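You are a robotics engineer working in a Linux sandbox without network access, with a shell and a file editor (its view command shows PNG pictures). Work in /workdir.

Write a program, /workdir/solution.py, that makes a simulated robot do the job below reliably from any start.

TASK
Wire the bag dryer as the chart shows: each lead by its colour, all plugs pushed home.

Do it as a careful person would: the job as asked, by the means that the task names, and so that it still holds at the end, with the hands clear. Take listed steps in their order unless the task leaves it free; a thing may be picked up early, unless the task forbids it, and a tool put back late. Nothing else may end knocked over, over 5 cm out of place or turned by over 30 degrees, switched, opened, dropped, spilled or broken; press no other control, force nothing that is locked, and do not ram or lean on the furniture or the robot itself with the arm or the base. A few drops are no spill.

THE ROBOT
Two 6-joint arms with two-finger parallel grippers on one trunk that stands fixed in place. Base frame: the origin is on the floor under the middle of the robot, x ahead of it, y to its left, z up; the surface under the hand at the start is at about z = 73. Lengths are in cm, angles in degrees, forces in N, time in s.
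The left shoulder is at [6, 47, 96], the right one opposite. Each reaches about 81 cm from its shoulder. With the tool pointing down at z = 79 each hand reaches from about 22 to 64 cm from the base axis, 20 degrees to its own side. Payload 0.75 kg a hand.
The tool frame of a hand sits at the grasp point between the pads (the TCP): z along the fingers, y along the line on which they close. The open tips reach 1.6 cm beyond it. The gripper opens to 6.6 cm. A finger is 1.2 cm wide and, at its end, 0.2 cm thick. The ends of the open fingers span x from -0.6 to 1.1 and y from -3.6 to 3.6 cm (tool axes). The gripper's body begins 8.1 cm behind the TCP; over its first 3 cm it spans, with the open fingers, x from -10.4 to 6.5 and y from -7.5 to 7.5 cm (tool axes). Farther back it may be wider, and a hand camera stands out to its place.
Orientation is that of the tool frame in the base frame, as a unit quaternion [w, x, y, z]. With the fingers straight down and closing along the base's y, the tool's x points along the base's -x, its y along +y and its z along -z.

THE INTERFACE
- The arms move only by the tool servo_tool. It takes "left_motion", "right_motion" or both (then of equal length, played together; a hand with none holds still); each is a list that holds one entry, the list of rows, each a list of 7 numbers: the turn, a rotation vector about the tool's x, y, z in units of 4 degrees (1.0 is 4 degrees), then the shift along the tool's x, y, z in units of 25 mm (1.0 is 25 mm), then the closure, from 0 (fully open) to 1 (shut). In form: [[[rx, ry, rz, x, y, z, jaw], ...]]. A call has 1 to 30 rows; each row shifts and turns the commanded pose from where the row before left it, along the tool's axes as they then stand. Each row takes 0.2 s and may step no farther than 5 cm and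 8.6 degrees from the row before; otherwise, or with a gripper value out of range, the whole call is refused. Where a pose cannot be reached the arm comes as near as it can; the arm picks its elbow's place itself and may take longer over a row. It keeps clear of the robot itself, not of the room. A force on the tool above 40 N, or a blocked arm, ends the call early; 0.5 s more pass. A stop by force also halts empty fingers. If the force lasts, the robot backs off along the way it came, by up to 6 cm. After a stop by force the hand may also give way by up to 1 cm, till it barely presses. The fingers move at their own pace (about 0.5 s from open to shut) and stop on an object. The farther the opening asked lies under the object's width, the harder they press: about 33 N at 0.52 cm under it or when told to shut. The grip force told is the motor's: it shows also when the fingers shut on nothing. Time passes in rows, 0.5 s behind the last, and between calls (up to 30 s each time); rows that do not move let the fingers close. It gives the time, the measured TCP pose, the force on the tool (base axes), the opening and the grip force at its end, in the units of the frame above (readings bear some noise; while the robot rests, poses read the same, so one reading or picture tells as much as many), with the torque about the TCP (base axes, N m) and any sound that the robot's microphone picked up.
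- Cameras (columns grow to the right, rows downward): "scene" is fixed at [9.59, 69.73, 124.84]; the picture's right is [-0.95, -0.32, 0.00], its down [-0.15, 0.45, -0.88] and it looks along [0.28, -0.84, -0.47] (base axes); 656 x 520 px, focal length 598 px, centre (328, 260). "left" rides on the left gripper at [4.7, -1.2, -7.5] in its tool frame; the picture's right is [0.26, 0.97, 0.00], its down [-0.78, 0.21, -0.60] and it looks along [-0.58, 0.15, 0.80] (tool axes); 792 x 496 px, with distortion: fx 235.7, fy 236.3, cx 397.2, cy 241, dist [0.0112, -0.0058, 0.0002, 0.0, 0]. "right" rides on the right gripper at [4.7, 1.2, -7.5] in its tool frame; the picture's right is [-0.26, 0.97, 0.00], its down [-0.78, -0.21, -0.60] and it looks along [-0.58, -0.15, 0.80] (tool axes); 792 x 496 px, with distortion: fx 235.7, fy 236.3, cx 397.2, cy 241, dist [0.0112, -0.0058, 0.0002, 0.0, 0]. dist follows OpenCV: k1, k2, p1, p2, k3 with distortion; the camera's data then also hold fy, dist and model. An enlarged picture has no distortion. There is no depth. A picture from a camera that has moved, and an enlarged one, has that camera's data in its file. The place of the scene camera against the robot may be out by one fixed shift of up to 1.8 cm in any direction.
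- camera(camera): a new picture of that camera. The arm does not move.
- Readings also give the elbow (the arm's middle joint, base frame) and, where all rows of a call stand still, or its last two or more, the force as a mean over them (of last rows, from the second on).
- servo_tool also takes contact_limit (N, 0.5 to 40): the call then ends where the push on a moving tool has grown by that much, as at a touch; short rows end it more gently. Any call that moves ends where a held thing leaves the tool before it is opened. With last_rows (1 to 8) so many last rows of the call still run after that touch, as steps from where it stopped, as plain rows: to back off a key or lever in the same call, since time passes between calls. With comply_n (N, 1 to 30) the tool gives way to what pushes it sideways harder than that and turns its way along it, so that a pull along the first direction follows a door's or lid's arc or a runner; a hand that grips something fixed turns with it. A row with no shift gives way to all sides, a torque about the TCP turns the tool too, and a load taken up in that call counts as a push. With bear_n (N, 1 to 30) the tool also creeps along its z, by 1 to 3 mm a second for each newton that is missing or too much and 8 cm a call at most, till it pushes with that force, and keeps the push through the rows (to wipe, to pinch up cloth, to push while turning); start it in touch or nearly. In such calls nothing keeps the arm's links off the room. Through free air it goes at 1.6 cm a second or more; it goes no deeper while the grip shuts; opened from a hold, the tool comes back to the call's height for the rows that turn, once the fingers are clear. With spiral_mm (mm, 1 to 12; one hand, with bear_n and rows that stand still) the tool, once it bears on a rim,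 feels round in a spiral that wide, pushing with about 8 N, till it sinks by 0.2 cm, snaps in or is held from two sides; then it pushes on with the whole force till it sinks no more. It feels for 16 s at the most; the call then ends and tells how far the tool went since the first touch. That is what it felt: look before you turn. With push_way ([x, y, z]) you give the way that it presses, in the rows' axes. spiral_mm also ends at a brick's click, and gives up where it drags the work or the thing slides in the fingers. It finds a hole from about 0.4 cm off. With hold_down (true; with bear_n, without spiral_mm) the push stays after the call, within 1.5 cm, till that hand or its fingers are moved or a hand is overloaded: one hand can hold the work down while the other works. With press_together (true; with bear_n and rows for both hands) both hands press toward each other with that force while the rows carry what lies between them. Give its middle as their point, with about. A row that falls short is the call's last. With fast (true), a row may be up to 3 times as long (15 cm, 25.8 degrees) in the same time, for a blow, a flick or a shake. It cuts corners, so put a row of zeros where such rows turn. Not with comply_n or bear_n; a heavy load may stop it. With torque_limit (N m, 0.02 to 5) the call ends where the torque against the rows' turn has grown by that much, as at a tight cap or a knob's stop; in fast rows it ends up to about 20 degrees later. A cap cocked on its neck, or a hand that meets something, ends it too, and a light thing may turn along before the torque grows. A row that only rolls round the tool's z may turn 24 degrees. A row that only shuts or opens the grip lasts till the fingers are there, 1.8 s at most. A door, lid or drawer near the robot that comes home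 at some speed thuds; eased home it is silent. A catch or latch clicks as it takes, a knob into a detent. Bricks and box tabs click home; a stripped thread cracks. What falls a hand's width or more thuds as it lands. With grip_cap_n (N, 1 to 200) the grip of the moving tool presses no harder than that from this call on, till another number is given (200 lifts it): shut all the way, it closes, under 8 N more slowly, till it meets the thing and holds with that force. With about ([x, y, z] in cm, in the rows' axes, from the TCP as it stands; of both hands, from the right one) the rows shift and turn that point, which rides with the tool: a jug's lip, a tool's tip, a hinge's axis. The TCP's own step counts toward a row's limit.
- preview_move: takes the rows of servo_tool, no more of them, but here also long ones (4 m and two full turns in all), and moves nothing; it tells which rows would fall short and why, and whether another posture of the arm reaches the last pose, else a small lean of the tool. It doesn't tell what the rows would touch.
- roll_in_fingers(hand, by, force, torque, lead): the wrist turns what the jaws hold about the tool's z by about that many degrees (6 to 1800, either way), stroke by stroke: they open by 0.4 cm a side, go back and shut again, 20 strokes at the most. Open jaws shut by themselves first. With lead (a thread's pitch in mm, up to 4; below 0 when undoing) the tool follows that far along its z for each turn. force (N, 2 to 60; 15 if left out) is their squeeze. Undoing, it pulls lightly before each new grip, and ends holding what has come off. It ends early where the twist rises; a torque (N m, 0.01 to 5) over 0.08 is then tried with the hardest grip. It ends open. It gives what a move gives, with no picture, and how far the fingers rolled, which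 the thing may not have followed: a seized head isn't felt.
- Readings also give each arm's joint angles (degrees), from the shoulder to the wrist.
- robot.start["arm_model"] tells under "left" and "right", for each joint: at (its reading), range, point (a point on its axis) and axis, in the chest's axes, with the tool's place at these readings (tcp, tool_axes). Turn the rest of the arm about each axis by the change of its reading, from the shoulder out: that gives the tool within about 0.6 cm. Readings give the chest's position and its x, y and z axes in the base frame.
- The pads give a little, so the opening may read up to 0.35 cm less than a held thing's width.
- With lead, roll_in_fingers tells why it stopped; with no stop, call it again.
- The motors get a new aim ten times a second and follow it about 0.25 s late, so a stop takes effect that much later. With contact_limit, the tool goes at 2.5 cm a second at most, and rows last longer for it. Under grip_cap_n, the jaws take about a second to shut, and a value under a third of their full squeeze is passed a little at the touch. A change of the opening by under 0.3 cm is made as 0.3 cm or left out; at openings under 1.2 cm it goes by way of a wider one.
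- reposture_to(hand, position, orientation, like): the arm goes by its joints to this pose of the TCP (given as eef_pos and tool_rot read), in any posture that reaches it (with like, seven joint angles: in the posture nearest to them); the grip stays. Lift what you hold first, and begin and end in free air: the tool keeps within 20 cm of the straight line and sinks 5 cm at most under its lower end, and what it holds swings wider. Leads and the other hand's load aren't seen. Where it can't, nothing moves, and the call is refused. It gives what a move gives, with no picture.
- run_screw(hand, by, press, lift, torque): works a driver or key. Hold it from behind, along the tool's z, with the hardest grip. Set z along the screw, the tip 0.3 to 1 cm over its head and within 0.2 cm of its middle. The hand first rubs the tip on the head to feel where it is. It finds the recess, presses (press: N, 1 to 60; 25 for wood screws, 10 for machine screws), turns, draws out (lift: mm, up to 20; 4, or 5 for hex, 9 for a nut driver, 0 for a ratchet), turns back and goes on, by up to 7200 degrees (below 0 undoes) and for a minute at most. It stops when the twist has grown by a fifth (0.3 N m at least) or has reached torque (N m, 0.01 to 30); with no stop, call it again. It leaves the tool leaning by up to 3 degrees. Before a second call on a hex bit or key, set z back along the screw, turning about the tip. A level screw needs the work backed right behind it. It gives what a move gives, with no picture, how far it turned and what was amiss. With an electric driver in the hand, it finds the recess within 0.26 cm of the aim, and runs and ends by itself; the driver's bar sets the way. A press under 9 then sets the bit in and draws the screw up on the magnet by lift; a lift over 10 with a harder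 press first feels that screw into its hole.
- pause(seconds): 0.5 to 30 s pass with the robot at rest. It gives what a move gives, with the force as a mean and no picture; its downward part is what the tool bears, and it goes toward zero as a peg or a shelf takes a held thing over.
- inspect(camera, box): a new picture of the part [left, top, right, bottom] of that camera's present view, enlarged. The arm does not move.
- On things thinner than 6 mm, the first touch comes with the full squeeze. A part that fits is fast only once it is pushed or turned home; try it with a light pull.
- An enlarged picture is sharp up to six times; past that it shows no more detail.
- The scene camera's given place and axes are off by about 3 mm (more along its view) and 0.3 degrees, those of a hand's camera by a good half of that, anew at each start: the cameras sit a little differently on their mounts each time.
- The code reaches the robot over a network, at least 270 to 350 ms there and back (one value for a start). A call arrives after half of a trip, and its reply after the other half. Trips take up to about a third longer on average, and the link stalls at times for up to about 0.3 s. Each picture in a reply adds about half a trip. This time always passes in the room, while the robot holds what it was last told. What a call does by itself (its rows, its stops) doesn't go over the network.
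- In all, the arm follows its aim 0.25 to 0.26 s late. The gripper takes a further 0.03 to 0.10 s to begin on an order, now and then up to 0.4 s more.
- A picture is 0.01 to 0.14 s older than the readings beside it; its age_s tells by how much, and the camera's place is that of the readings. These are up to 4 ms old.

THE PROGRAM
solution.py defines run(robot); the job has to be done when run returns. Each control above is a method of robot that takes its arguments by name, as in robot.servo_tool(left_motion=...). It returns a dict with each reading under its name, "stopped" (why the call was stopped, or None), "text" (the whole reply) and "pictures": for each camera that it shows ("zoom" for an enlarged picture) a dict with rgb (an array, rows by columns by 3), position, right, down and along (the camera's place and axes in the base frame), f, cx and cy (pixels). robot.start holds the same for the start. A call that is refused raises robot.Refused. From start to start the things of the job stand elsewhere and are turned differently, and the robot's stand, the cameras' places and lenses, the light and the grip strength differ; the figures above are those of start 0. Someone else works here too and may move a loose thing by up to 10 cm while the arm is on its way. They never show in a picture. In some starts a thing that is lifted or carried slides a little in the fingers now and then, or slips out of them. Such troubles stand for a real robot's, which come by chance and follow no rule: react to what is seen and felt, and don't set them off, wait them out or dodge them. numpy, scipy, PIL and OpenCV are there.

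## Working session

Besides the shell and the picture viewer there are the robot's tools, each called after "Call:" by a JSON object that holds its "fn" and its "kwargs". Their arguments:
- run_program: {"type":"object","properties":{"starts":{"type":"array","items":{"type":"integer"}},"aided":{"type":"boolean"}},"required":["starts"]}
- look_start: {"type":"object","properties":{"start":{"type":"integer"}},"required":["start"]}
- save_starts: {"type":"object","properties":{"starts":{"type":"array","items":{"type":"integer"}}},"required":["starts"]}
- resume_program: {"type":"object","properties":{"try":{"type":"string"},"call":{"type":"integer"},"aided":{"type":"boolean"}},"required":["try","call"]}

Start 0 reads:
t: 0.0
left_eef_pos: [33.61, 10.72, 104.1]
left_tool_rot: [-0.005, 0.002, 1.0, 0.007]
left_force: [0.1, -0.3, -0.2]
left_wrist_torque: [-0.01, -0.01, -0.02]
left_grip_width: 6.59
left_grasp_force: 0.0
left_joint angles: [52.7, 20.3, 0.0, 65.8, 0.0, 94.9, 52.5]
left_elbow: [15.7, 34.31, 122.1]
right_eef_pos: [33.05, -12.24, 98.37]
right_tool_rot: [-0.005, -0.002, 1.0, -0.006]
right_force: [-0.1, -0.6, 0.3]
right_wrist_torque: [0.03, -0.03, -0.01]
right_grip_width: 6.59
right_grasp_force: 0.0
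right_joint angles: [52.1, 17.5, 0.0, 81.1, 0.0, 82.3, 51.8]
right_elbow: [15.0, -35.4, 122.82]
chest position: [-0.01, -0.01, 96.01]
chest axes: [[1.0, -0.0002, 0.0], [0.0002, 1.0, 0.0], [0.0, 0.0, 1.0]]
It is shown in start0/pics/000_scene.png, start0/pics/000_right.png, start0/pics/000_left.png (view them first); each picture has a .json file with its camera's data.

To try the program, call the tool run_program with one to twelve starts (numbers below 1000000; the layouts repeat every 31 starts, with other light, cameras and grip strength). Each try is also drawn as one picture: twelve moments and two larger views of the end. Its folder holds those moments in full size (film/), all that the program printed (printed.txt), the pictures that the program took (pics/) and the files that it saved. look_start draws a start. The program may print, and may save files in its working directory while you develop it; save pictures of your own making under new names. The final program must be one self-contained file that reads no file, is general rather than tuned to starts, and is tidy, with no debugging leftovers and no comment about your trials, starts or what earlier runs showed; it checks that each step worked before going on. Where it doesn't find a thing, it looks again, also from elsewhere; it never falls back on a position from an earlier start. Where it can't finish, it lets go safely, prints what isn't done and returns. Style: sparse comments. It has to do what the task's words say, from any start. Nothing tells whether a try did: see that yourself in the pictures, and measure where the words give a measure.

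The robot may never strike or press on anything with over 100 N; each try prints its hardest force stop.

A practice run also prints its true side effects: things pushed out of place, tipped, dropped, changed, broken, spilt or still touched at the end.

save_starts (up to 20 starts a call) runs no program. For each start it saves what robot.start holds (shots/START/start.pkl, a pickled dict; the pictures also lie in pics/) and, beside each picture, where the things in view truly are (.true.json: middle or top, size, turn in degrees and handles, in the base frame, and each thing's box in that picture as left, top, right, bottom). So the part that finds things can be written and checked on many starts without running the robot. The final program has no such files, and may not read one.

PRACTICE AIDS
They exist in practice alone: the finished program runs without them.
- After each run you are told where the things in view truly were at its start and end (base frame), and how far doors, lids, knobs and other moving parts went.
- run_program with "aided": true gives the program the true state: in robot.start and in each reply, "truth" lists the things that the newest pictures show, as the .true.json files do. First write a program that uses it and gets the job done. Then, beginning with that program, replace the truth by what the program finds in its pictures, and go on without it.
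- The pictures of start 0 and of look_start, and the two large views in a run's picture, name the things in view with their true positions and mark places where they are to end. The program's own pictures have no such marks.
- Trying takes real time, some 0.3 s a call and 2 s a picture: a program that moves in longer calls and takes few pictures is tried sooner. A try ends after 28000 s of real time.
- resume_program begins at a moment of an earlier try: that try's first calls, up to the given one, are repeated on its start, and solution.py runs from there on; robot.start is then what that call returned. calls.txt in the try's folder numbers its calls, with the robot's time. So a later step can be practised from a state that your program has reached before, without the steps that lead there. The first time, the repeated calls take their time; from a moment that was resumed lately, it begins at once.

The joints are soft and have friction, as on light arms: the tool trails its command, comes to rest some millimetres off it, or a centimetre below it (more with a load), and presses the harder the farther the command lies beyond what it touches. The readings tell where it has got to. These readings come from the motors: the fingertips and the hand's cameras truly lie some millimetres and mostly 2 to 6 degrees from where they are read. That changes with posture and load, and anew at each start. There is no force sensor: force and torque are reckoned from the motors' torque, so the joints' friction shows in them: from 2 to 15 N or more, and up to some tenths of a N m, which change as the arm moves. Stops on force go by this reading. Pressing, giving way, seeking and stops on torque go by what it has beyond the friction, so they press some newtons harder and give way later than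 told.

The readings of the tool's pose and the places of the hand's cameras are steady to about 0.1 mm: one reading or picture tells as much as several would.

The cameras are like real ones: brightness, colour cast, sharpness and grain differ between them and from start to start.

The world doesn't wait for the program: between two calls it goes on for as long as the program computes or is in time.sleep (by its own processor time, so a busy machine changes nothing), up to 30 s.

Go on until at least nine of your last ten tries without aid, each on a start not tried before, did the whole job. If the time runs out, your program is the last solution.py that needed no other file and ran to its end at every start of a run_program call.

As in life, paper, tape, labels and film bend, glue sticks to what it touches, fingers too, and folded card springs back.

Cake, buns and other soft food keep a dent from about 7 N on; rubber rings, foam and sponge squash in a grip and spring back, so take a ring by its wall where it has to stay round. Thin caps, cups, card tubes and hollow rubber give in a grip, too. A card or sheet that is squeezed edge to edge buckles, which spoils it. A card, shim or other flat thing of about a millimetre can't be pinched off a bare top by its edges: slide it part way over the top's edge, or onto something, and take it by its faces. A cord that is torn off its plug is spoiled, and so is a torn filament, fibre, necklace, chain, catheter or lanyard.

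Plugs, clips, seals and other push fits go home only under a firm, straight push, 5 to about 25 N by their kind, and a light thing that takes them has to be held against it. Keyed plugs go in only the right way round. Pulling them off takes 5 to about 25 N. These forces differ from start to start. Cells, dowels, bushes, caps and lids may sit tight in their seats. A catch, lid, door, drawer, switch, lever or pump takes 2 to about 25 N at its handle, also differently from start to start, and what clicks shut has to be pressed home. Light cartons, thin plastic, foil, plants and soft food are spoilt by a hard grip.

```bash
cd /workdir; ls -laR . | head -50; cat start0/pics/*.json; nproc; free -g; python3 -c "import cv2, numpy, scipy; print(cv2.__version__, numpy.__version__, scipy.__version__)"
```

```text
.:
total 16
drwxr-xr-x  4 agent agent 4096 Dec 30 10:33 .
drwxr-xr-x 22 root  root  4096 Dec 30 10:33 ..
drwxr-xr-x  2 agent agent 4096 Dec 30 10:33 pics
drwxr-xr-x  3 agent agent 4096 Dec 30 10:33 start0

./pics:
total 8
drwxr-xr-x 2 agent agent 4096 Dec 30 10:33 .
drwxr-xr-x 4 agent agent 4096 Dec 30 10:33 ..

./start0:
total 12
drwxr-xr-x 3 agent agent 4096 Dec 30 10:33 .
drwxr-xr-x 4 agent agent 4096 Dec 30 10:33 ..
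drwxr-xr-x 2 agent agent 4096 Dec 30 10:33 pics

./start0/pics:
total 1584
drwxr-xr-x 2 agent agent   4096 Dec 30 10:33 .
drwxr-xr-x 3 agent agent   4096 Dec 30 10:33 ..
-rw-r--r-- 1 agent agent    269 Jan  1  1970 000_left.json
-rw-r--r-- 1 agent agent 475404 Jan  1  1970 000_left.png
-rw-r--r-- 1 agent agent    274 Jan  1  1970 000_right.json
-rw-r--r-- 1 agent agent 608389 Jan  1  1970 000_right.png
-rw-r--r-- 1 agent agent    196 Jan  1  1970 000_scene.json
-rw-r--r-- 1 agent agent 511054 Jan  1  1970 000_scene.png
{"position": [28.96, 9.47, 111.65], "right": [-0.2532, 0.9673, 0.0163], "down": [0.7826, 0.195, 0.5913], "along": [0.5688, 0.1625, -0.8062], "f": 235.7, "cx": 397.2, "cy": 241.0, "fy": 236.3, "dist": [0.0112, -0.0058, 0.0002, 0.0, 0], "model": "radial", "age_s": 0.051}{"position": [28.44, -10.96, 105.97], "right": [0.2512, 0.9679, -0.0141], "down": [0.7826, -0.1945, 0.5913], "along": [0.5696, -0.1595, -0.8063], "f": 235.7, "cx": 397.2, "cy": 241.0, "fy": 236.3, "dist": [0.0112, -0.0058, 0.0002, 0.0, 0], "model": "radial", "age_s": 0.035}{"position": [9.59, 69.73, 124.84], "right": [-0.9475, -0.3198, 0.0], "down": [-0.1504, 0.4456, -0.8825], "along": [0.2822, -0.8362, -0.4703], "f": 597.8, "cx": 328.0, "cy": 260.0, "age_s": 0.036}2
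               total        used        free      shared  buff/cache   available
Mem:               3           0           3           0           0           3
Swap:              0           0           0
4.12.0 2.3.5 1.16.1
```

View /workdir/start0/pics/000_scene.png

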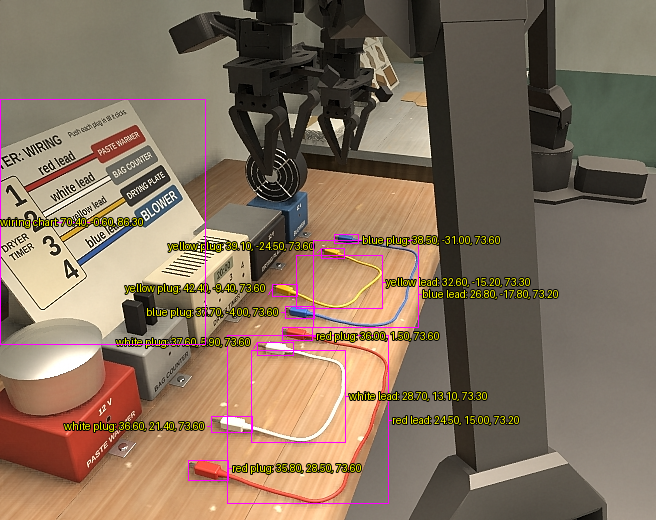

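View /workdir/start0/pics/000_right.png

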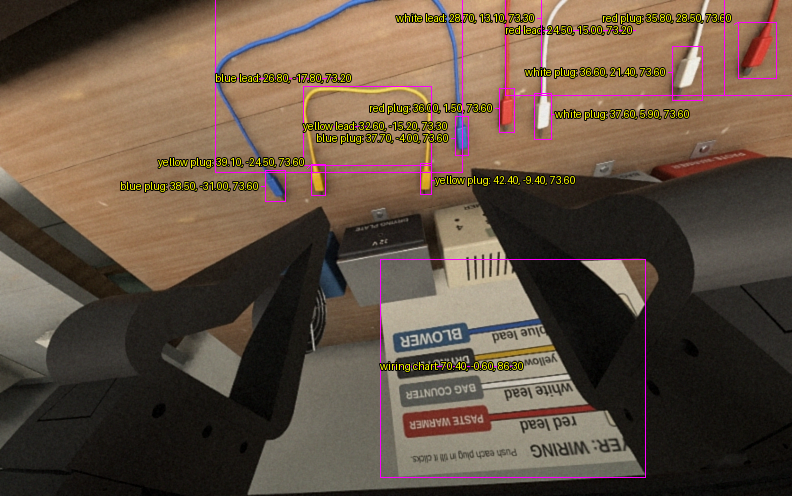

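View /workdir/start0/pics/000_left.png

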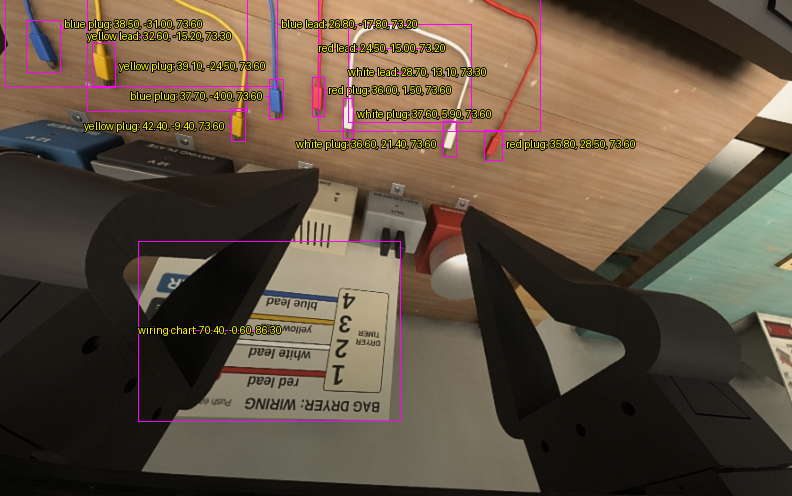

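Call:
{"fn": "save_starts", "kwargs": {"starts": [0,1,2,3,4,5,6,7,8,9,10,11,12,13,14,15,16,17,18,19]}}

```text
shots/0: start.pkl, pics/000_scene.true.json, pics/000_right.true.json, pics/000_left.true.json
shots/1: start.pkl, pics/000_scene.true.json, pics/000_right.true.json, pics/000_left.true.json
shots/2: start.pkl, pics/000_scene.true.json, pics/000_right.true.json, pics/000_left.true.json
shots/3: start.pkl, pics/000_scene.true.json, pics/000_right.true.json, pics/000_left.true.json
shots/4: start.pkl, pics/000_scene.true.json, pics/000_right.true.json, pics/000_left.true.json
shots/5: start.pkl, pics/000_scene.true.json, pics/000_right.true.json, pics/000_left.true.json
shots/6: start.pkl, pics/000_scene.true.json, pics/000_right.true.json, pics/000_left.true.json
shots/7: start.pkl, pics/000_scene.true.json, pics/000_right.true.json, pics/000_left.true.json
shots/8: start.pkl, pics/000_scene.true.json, pics/000_right.true.json, pics/000_left.true.json
shots/9: start.pkl, pics/000_scene.true.json, pics/000_right.true.json, pics/000_left.true.json
shots/10: start.pkl, pics/000_scene.true.json, pics/000_right.true.json, pics/000_left.true.json
shots/11: start.pkl, pics/000_scene.true.json, pics/000_right.true.json, pics/000_left.true.json
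shots/12: start.pkl, pics/000_scene.true.json, pics/000_right.true.json, pics/000_left.true.json
shots/13: start.pkl, pics/000_scene.true.json, pics/000_right.true.json, pics/000_left.true.json
shots/14: start.pkl, pics/000_scene.true.json, pics/000_right.true.json, pics/000_left.true.json
shots/15: start.pkl, pics/000_scene.true.json, pics/000_right.true.json, pics/000_left.true.json
shots/16: start.pkl, pics/000_scene.true.json, pics/000_right.true.json, pics/000_left.true.json
shots/17: start.pkl, pics/000_scene.true.json, pics/000_right.true.json, pics/000_left.true.json
shots/18: start.pkl, pics/000_scene.true.json, pics/000_right.true.json, pics/000_left.true.json
shots/19: start.pkl, pics/000_scene.true.json, pics/000_right.true.json, pics/000_left.true.json
```

Call:
{"fn": "save_starts", "kwargs": {"starts": [20,21,22,23,24,25,26,27,28,29,30]}}

```text
shots/20: start.pkl, pics/000_scene.true.json, pics/000_right.true.json, pics/000_left.true.json
shots/21: start.pkl, pics/000_scene.true.json, pics/000_right.true.json, pics/000_left.true.json
shots/22: start.pkl, pics/000_scene.true.json, pics/000_right.true.json, pics/000_left.true.json
shots/23: start.pkl, pics/000_scene.true.json, pics/000_right.true.json, pics/000_left.true.json
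shots/24: start.pkl, pics/000_scene.true.json, pics/000_right.true.json, pics/000_left.true.json
shots/25: start.pkl, pics/000_scene.true.json, pics/000_right.true.json, pics/000_left.true.json
shots/26: start.pkl, pics/000_scene.true.json, pics/000_right.true.json, pics/000_left.true.json
shots/27: start.pkl, pics/000_scene.true.json, pics/000_right.true.json, pics/000_left.true.json
shots/28: start.pkl, pics/000_scene.true.json, pics/000_right.true.json, pics/000_left.true.json
shots/29: start.pkl, pics/000_scene.true.json, pics/000_right.true.json, pics/000_left.true.json
shots/30: start.pkl, pics/000_scene.true.json, pics/000_right.true.json, pics/000_left.true.json
```

```bash
cd /workdir; ls shots/0 shots/0/pics; cat shots/0/pics/000_scene.true.json; python3 -c "
import pickle
s=pickle.load(open('shots/0/start.pkl','rb'))
for k,v in s.items():
    if k=='pictures':
        for c,p in v.items(): print(c,{a:(b if a!='rgb' else b.shape) for a,b in p.items()})
    else: print(k,':',v)
"
```

```text
shots/0:
pics
start.pkl

shots/0/pics:
000_left.json
000_left.png
000_left.true.json
000_right.json
000_right.png
000_right.true.json
000_scene.json
000_scene.png
000_scene.true.json
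{"time_s": 0.0, "things": [{"name": "red lead", "centre": [24.5, 15.0, 73.2], "corners": [[33.8, 1.5, 73.6], [33.6, 28.5, 73.6], [22.3, 27.5, 73.2], [22.7, 2.6, 73.2]], "top_z": 73.6, "box": [227, 335, 388, 503]}, {"name": "red plug", "centre": [36.0, 1.5, 73.6], "size": [1.3, 1.2, 4.8], "yaw": -90.0, "tilt": 90, "foot_top_z": [73.0, 74.2], "box": [282, 327, 312, 340]}, {"name": "red plug", "centre": [35.8, 28.5, 73.6], "size": [1.3, 1.2, 4.8], "yaw": -90.0, "tilt": 90, "foot_top_z": [73.0, 74.2], "box": [188, 460, 228, 480]}, {"name": "white lead", "centre": [28.7, 13.1, 73.3], "corners": [[35.2, 5.7, 73.6], [34.2, 21.2, 73.6], [26.8, 20.0, 73.2], [27.8, 6.0, 73.2]], "top_z": 73.6, "box": [251, 350, 345, 442]}, {"name": "white plug", "centre": [37.6, 5.9, 73.6], "size": [1.3, 1.2, 5.2], "yaw": -86.0, "tilt": 90, "foot_top_z": [73.0, 74.2], "box": [257, 342, 293, 355]}, {"name": "white plug", "centre": [36.6, 21.4, 73.6], "size": [1.3, 1.2, 5.2], "yaw": -86.0, "tilt": 90, "foot_top_z": [73.0, 74.2], "box": [211, 416, 252, 432]}, {"name": "yellow lead", "centre": [32.6, -15.2, 73.3], "corners": [[40.2, -8.9, 73.6], [32.3, -8.1, 73.2], [29.3, -21.6, 73.2], [36.9, -24.1, 73.6]], "top_z": 73.6, "box": [296, 255, 382, 308]}, {"name": "yellow plug", "centre": [42.4, -9.4, 73.6], "size": [1.3, 1.2, 4.8], "yaw": -102.0, "tilt": 90, "foot_top_z": [73.0, 74.2], "box": [272, 284, 297, 296]}, {"name": "yellow plug", "centre": [39.1, -24.5, 73.6], "size": [1.3, 1.2, 4.8], "yaw": -102.0, "tilt": 90, "foot_top_z": [73.0, 74.2], "box": [321, 248, 344, 258]}, {"name": "blue lead", "centre": [26.8, -17.8, 73.2], "corners": [[36.3, -31.0, 73.6], [35.5, -4.0, 73.6], [24.2, -5.9, 73.2], [24.9, -30.4, 73.2]], "top_z": 73.6, "box": [313, 240, 418, 327]}, {"name": "blue plug", "centre": [37.7,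 -4.0, 73.6], "size": [1.3, 1.2, 4.8], "yaw": -88.0, "tilt": 90, "foot_top_z": [73.0, 74.2], "box": [285, 306, 314, 318]}, {"name": "blue plug", "centre": [38.5, -31.0, 73.6], "size": [1.3, 1.2, 4.8], "yaw": -88.0, "tilt": 90, "foot_top_z": [73.0, 74.2], "box": [334, 234, 358, 243]}, {"name": "wiring chart", "centre": [70.4, -0.6, 86.3], "size": [42.0, 19.3, 26.5], "yaw": -88.0, "tilt": 0, "foot_top_z": [73.0, 99.5], "box": [0, 99, 205, 344]}]}stopped : None
text : t: 0.0
left_eef_pos: [33.61, 10.72, 104.1]
left_tool_rot: [-0.005, 0.002, 1.0, 0.007]
left_force: [0.1, -0.3, -0.2]
left_wrist_torque: [-0.01, -0.01, -0.02]
left_grip_width: 6.59
left_grasp_force: 0.0
left_joint angles: [52.7, 20.3, 0.0, 65.8, 0.0, 94.9, 52.5]
left_elbow: [15.7, 34.31, 122.1]
right_eef_pos: [33.05, -12.24, 98.37]
right_tool_rot: [-0.005, -0.002, 1.0, -0.006]
right_force: [-0.1, -0.6, 0.3]
right_wrist_torque: [0.03, -0.03, -0.01]
right_grip_width: 6.59
right_grasp_force: 0.0
right_joint angles: [52.1, 17.5, 0.0, 81.1, 0.0, 82.3, 51.8]
right_elbow: [15.0, -35.4, 122.82]
chest position: [-0.01, -0.01, 96.01]
chest axes: [[1.0, -0.0002, 0.0], [0.0002, 1.0, 0.0], [0.0, 0.0, 1.0]]
t : 0.0
left_eef_pos : [33.61, 10.72, 104.1]
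left_tool_rot : [-0.005, 0.002, 1.0, 0.007]
left_force : [0.1, -0.3, -0.2]
left_wrist_torque : [-0.01, -0.01, -0.02]
left_grip_width : 6.59
left_grasp_force : 0.0
left_joint angles : [52.7, 20.3, 0.0, 65.8, 0.0, 94.9, 52.5]
left_elbow : [15.7, 34.31, 122.1]
right_eef_pos : [33.05, -12.24, 98.37]
right_tool_rot : [-0.005, -0.002, 1.0, -0.006]
right_force : [-0.1, -0.6, 0.3]
right_wrist_torque : [0.03, -0.03, -0.01]
right_grip_width : 6.59
right_grasp_force : 0.0
right_joint angles : [52.1, 17.5, 0.0, 81.1, 0.0, 82.3, 51.8]
right_elbow : [15.0, -35.4, 122.82]
chest position : [-0.01, -0.01, 96.01]
chest axes : [[1.0, -0.0002, 0.0], [0.0002, 1.0, 0.0], [0.0, 0.0, 1.0]]
scene {'position': array([  9.59,  69.73, 124.84]), 'right': array([-0.9475, -0.3198,  0.    ]), 'down': array([-0.1504,  0.4456, -0.8825]), 'along': array([ 0.2822, -0.8362, -0.4703]), 'f': 597.8, 'cx': 328.0, 'cy': 260.0, 'age_s': 0.036, 'rgb': (520, 656, 3)}
right {'position': array([ 28.44, -10.96, 105.97]), 'right': array([ 0.2512,  0.9679, -0.0141]), 'down': array([ 0.7826, -0.1945,  0.5913]), 'along': array([ 0.5696, -0.1595, -0.8063]), 'f': 235.7, 'cx': 397.2, 'cy': 241.0, 'fy': 236.3, 'dist': array([ 0.0112, -0.0058,  0.0002,  0.    ,  0.    ]), 'model': 'radial', 'age_s': 0.035, 'rgb': (496, 792, 3)}
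left {'position': array([ 28.96,   9.47, 111.65]), 'right': array([-0.2532,  0.9673,  0.0163]), 'down': array([0.7826, 0.195 , 0.5913]), 'along': array([ 0.5688,  0.1625, -0.8062]), 'f': 235.7, 'cx': 397.2, 'cy': 241.0, 'fy': 236.3, 'dist': array([ 0.0112, -0.0058,  0.0002,  0.    ,  0.    ]), 'model': 'radial', 'age_s': 0.051, 'rgb': (496, 792, 3)}
arm_model : {'left': {'at': [52.71, 20.32, 0.0, 65.82, 0.04, 94.88, 52.46], 'range': [[-175.0, 175.0], [-104.0, 70.0], [0.0, 0.0], [2.0, 178.0], [-175.0, 175.0], [-105.0, 126.0], [-175.0, 175.0]], 'point': [[6.0, 47.0, -4.8], [6.0, 47.0, 0.0], [6.0, 47.0, 0.0], [15.69, 34.27, 26.07], [27.78, 18.39, 27.41], [33.83, 10.46, 28.09], [33.71, 10.6, 17.62]], 'axis': [[0.0, 0.0, -1.0], [0.7956, 0.6058, 0.0], [0.0, 0.0, 0.0], [0.7956, 0.6058, 0.0], [-0.6044, 0.7938, -0.0674], [0.7957, 0.6058, -0.0007], [0.0113, -0.0137, 0.9998]], 'slides': [False, False, False, False, False, False, False], 'tcp': [33.61, 10.73, 8.12], 'tool_axes': [[-0.9999, 0.0036, 0.0105], [0.0038, 0.9999, 0.0136], [-0.0105, 0.0137, -0.9999]]}, 'right': {'at': [52.1, 17.51, 0.0, 81.08, 0.05, 82.35, 51.82], 'range': [[-175.0, 175.0], [-104.0, 70.0], [0.0, 0.0], [2.0, 178.0], [-175.0, 175.0], [-105.0, 126.0], [-175.0, 175.0]], 'point': [[6.0, -47.0, -4.81], [6.0, -47.0, 0.0], [6.0, -47.0, 0.0], [15.03, -35.4, 26.82], [27.18, -19.79, 23.83], [33.25, -11.99, 22.34], [33.14, -12.12, 11.86]], 'axis': [[0.0, 0.0, 1.0], [-0.7891, 0.6143, 0.0], [0.0, 0.0, 0.0], [-0.7891, 0.6143, 0.0], [0.6074, 0.7802, -0.1494], [-0.789, 0.6144, 0.0009], [-0.0108, -0.0125, -0.9999]], 'slides': [False, False, False, False, False, False, False], 'tcp': [33.05, -12.24, 2.36], 'tool_axes': [[-0.9999, -0.004, 0.01], [-0.0041, 0.9999, -0.0124], [-0.01, -0.0125, -0.9999]]}}
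```

```bash
cd /workdir; mkdir -p dev; cat > dev/mont.py <<'E'
import sys,cv2,numpy as np
def mont(files,cols,scale,out,labels=None):
    ims=[cv2.imread(f) if isinstance(f,str) else f for f in files]
    h,w=ims[0].shape[:2]
    W,H=int(w*scale),int(h*scale)
    ims=[cv2.resize(i,(W,H),interpolation=cv2.INTER_AREA if scale<1 else cv2.INTER_CUBIC) for i in ims]
    if labels:
        for i,l in zip(ims,labels): cv2.putText(i,str(l),(5,18),cv2.FONT_HERSHEY_SIMPLEX,0.6,(0,255,255),2)
    while len(ims)%cols: ims.append(np.zeros_like(ims[0]))
    cv2.imwrite(out,np.vstack([np.hstack(ims[i:i+cols]) for i in range(0,len(ims),cols)]))
E
python3 -c "
import sys; sys.path.insert(0,'dev')
from mont import *
for k,r in enumerate([range(0,9),range(9,18),range(18,27),range(27,31)]):
    mont([f'shots/{i}/pics/000_scene.png' for i in r],3,1.0,f'dev/m{k}.png',list(r))
"
```

```text
(no output)
```

View /workdir/dev/m0.png

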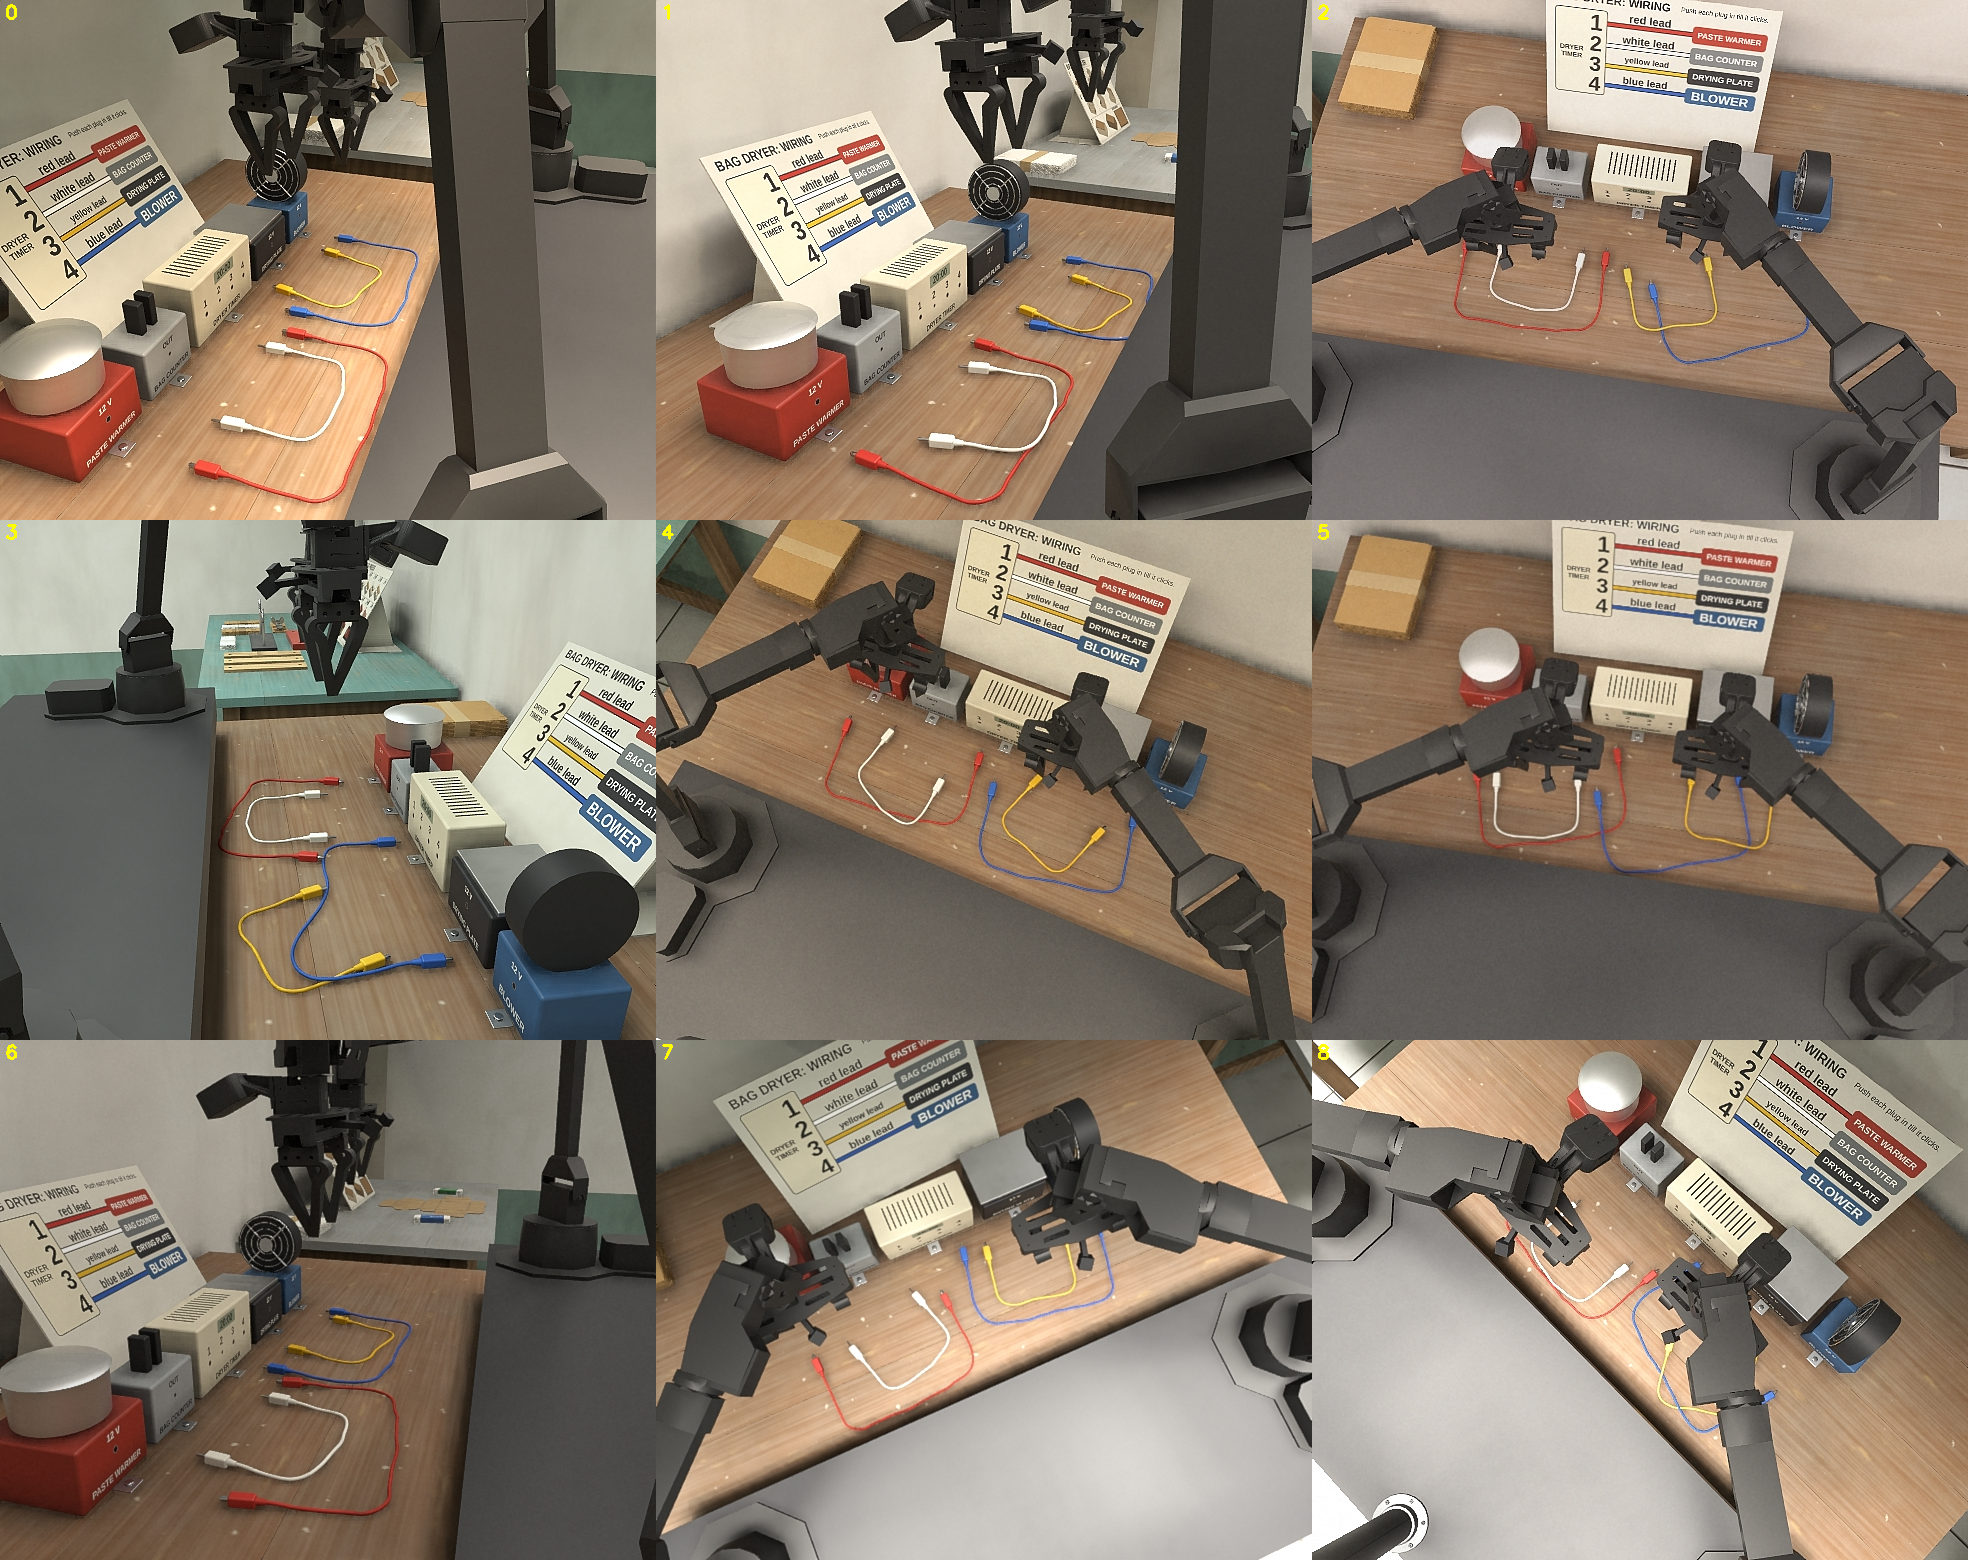

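View /workdir/dev/m1.png

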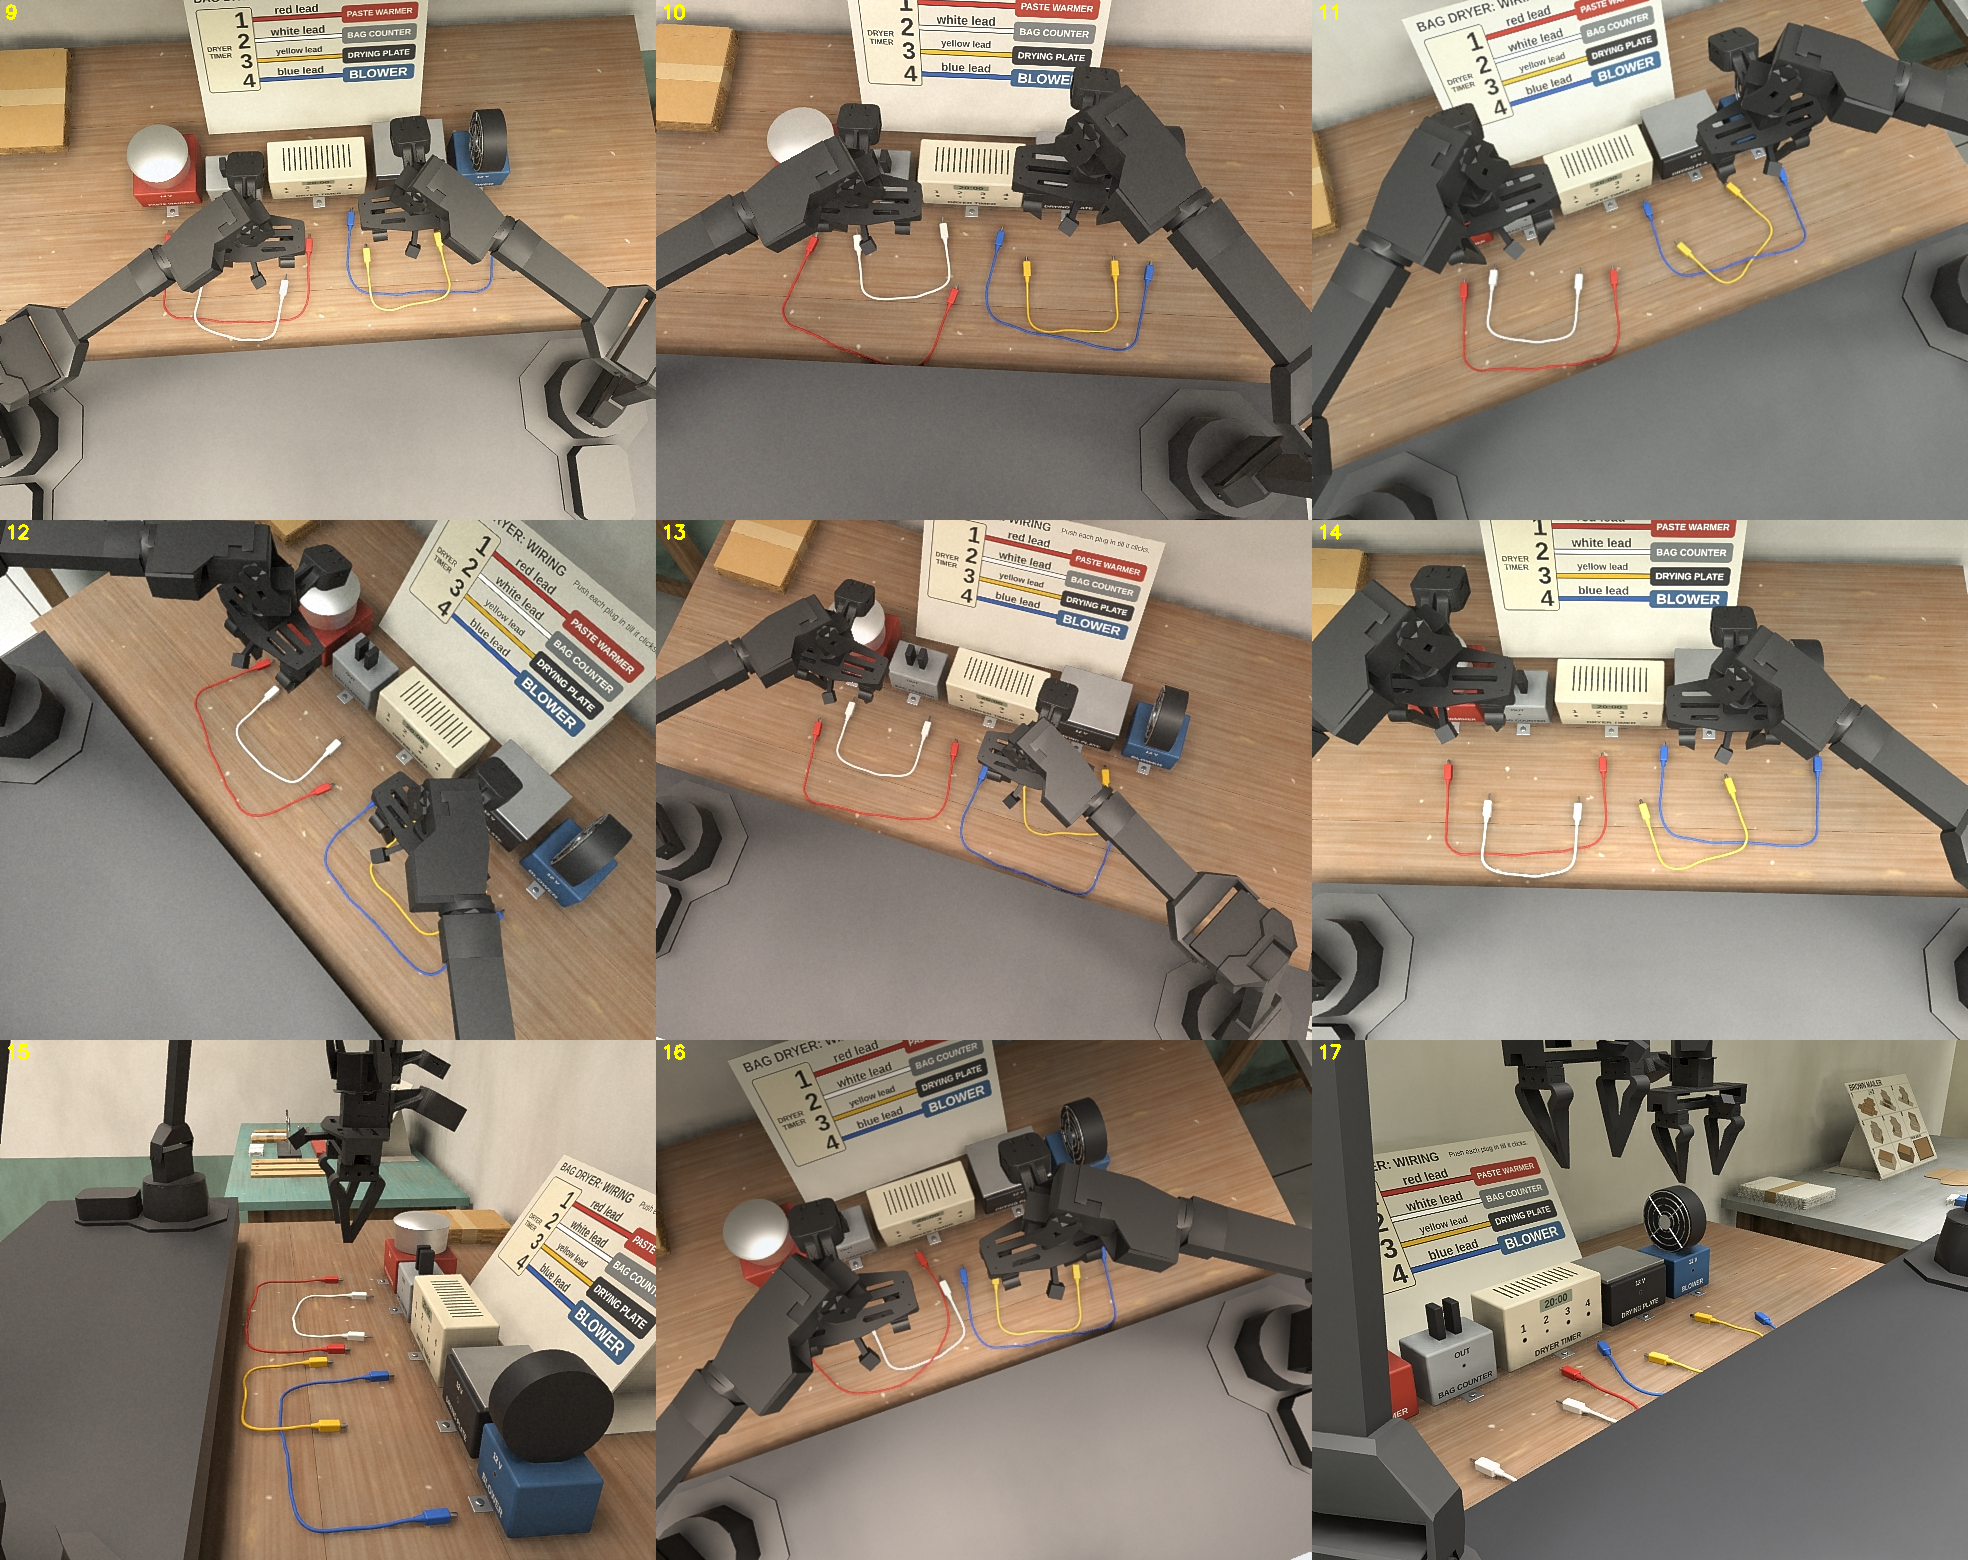

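```bash
cd /workdir; python3 -c "
import json,pickle,numpy as np
for i in range(31):
    T={}
    for c in ['scene','left','right']:
        for t in json.load(open(f'shots/{i}/pics/000_{c}.true.json'))['things']:
            T[(t['name'],tuple(t['centre']))]=t
    s=pickle.load(open(f'shots/{i}/start.pkl','rb'))
    out=[]
    for k,t in sorted(T.items()):
        if 'plug' in k[0]: out.append(f\"{k[0][0]}({t['centre'][0]:.0f},{t['centre'][1]:.0f},{t['yaw']+90:.0f})\")
    ch=[t for k,t in T.items() if 'chart' in k[0]]
    print(i,' '.join(out),'| ch',ch[0]['centre'],ch[0]['yaw'],ch[0]['foot_top_z'][0], set(k[0] for k in T if 'plug' not in k[0] and 'lead' not in k[0] and 'chart' not in k[0]), 'sh',s['arm_model']['left']['point'][1],s['chest position'][2])
"
```

```text
0 b(38,-4,2) b(38,-31,2) r(36,28,0) r(36,2,0) w(37,21,4) w(38,6,4) y(39,-24,-12) y(42,-9,-12) | ch [70.4, -0.6, 86.3] -88.0 73.0 set() sh [6.0, 47.0, 0.0] 96.01Traceback (most recent call last):
  File "<string>", line 13, in <module>
    print(i,' '.join(out),'| ch',ch[0]['centre'],ch[0]['yaw'],ch[0]['foot_top_z'][0], set(k[0] for k in T if 'plug' not in k[0] and 'lead' not in k[0] and 'chart' not in k[0]), 'sh',s['arm_model']['left']['point'][1],s['chest position'][2])
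                                 ~~^^^
IndexError: list index out of range
```

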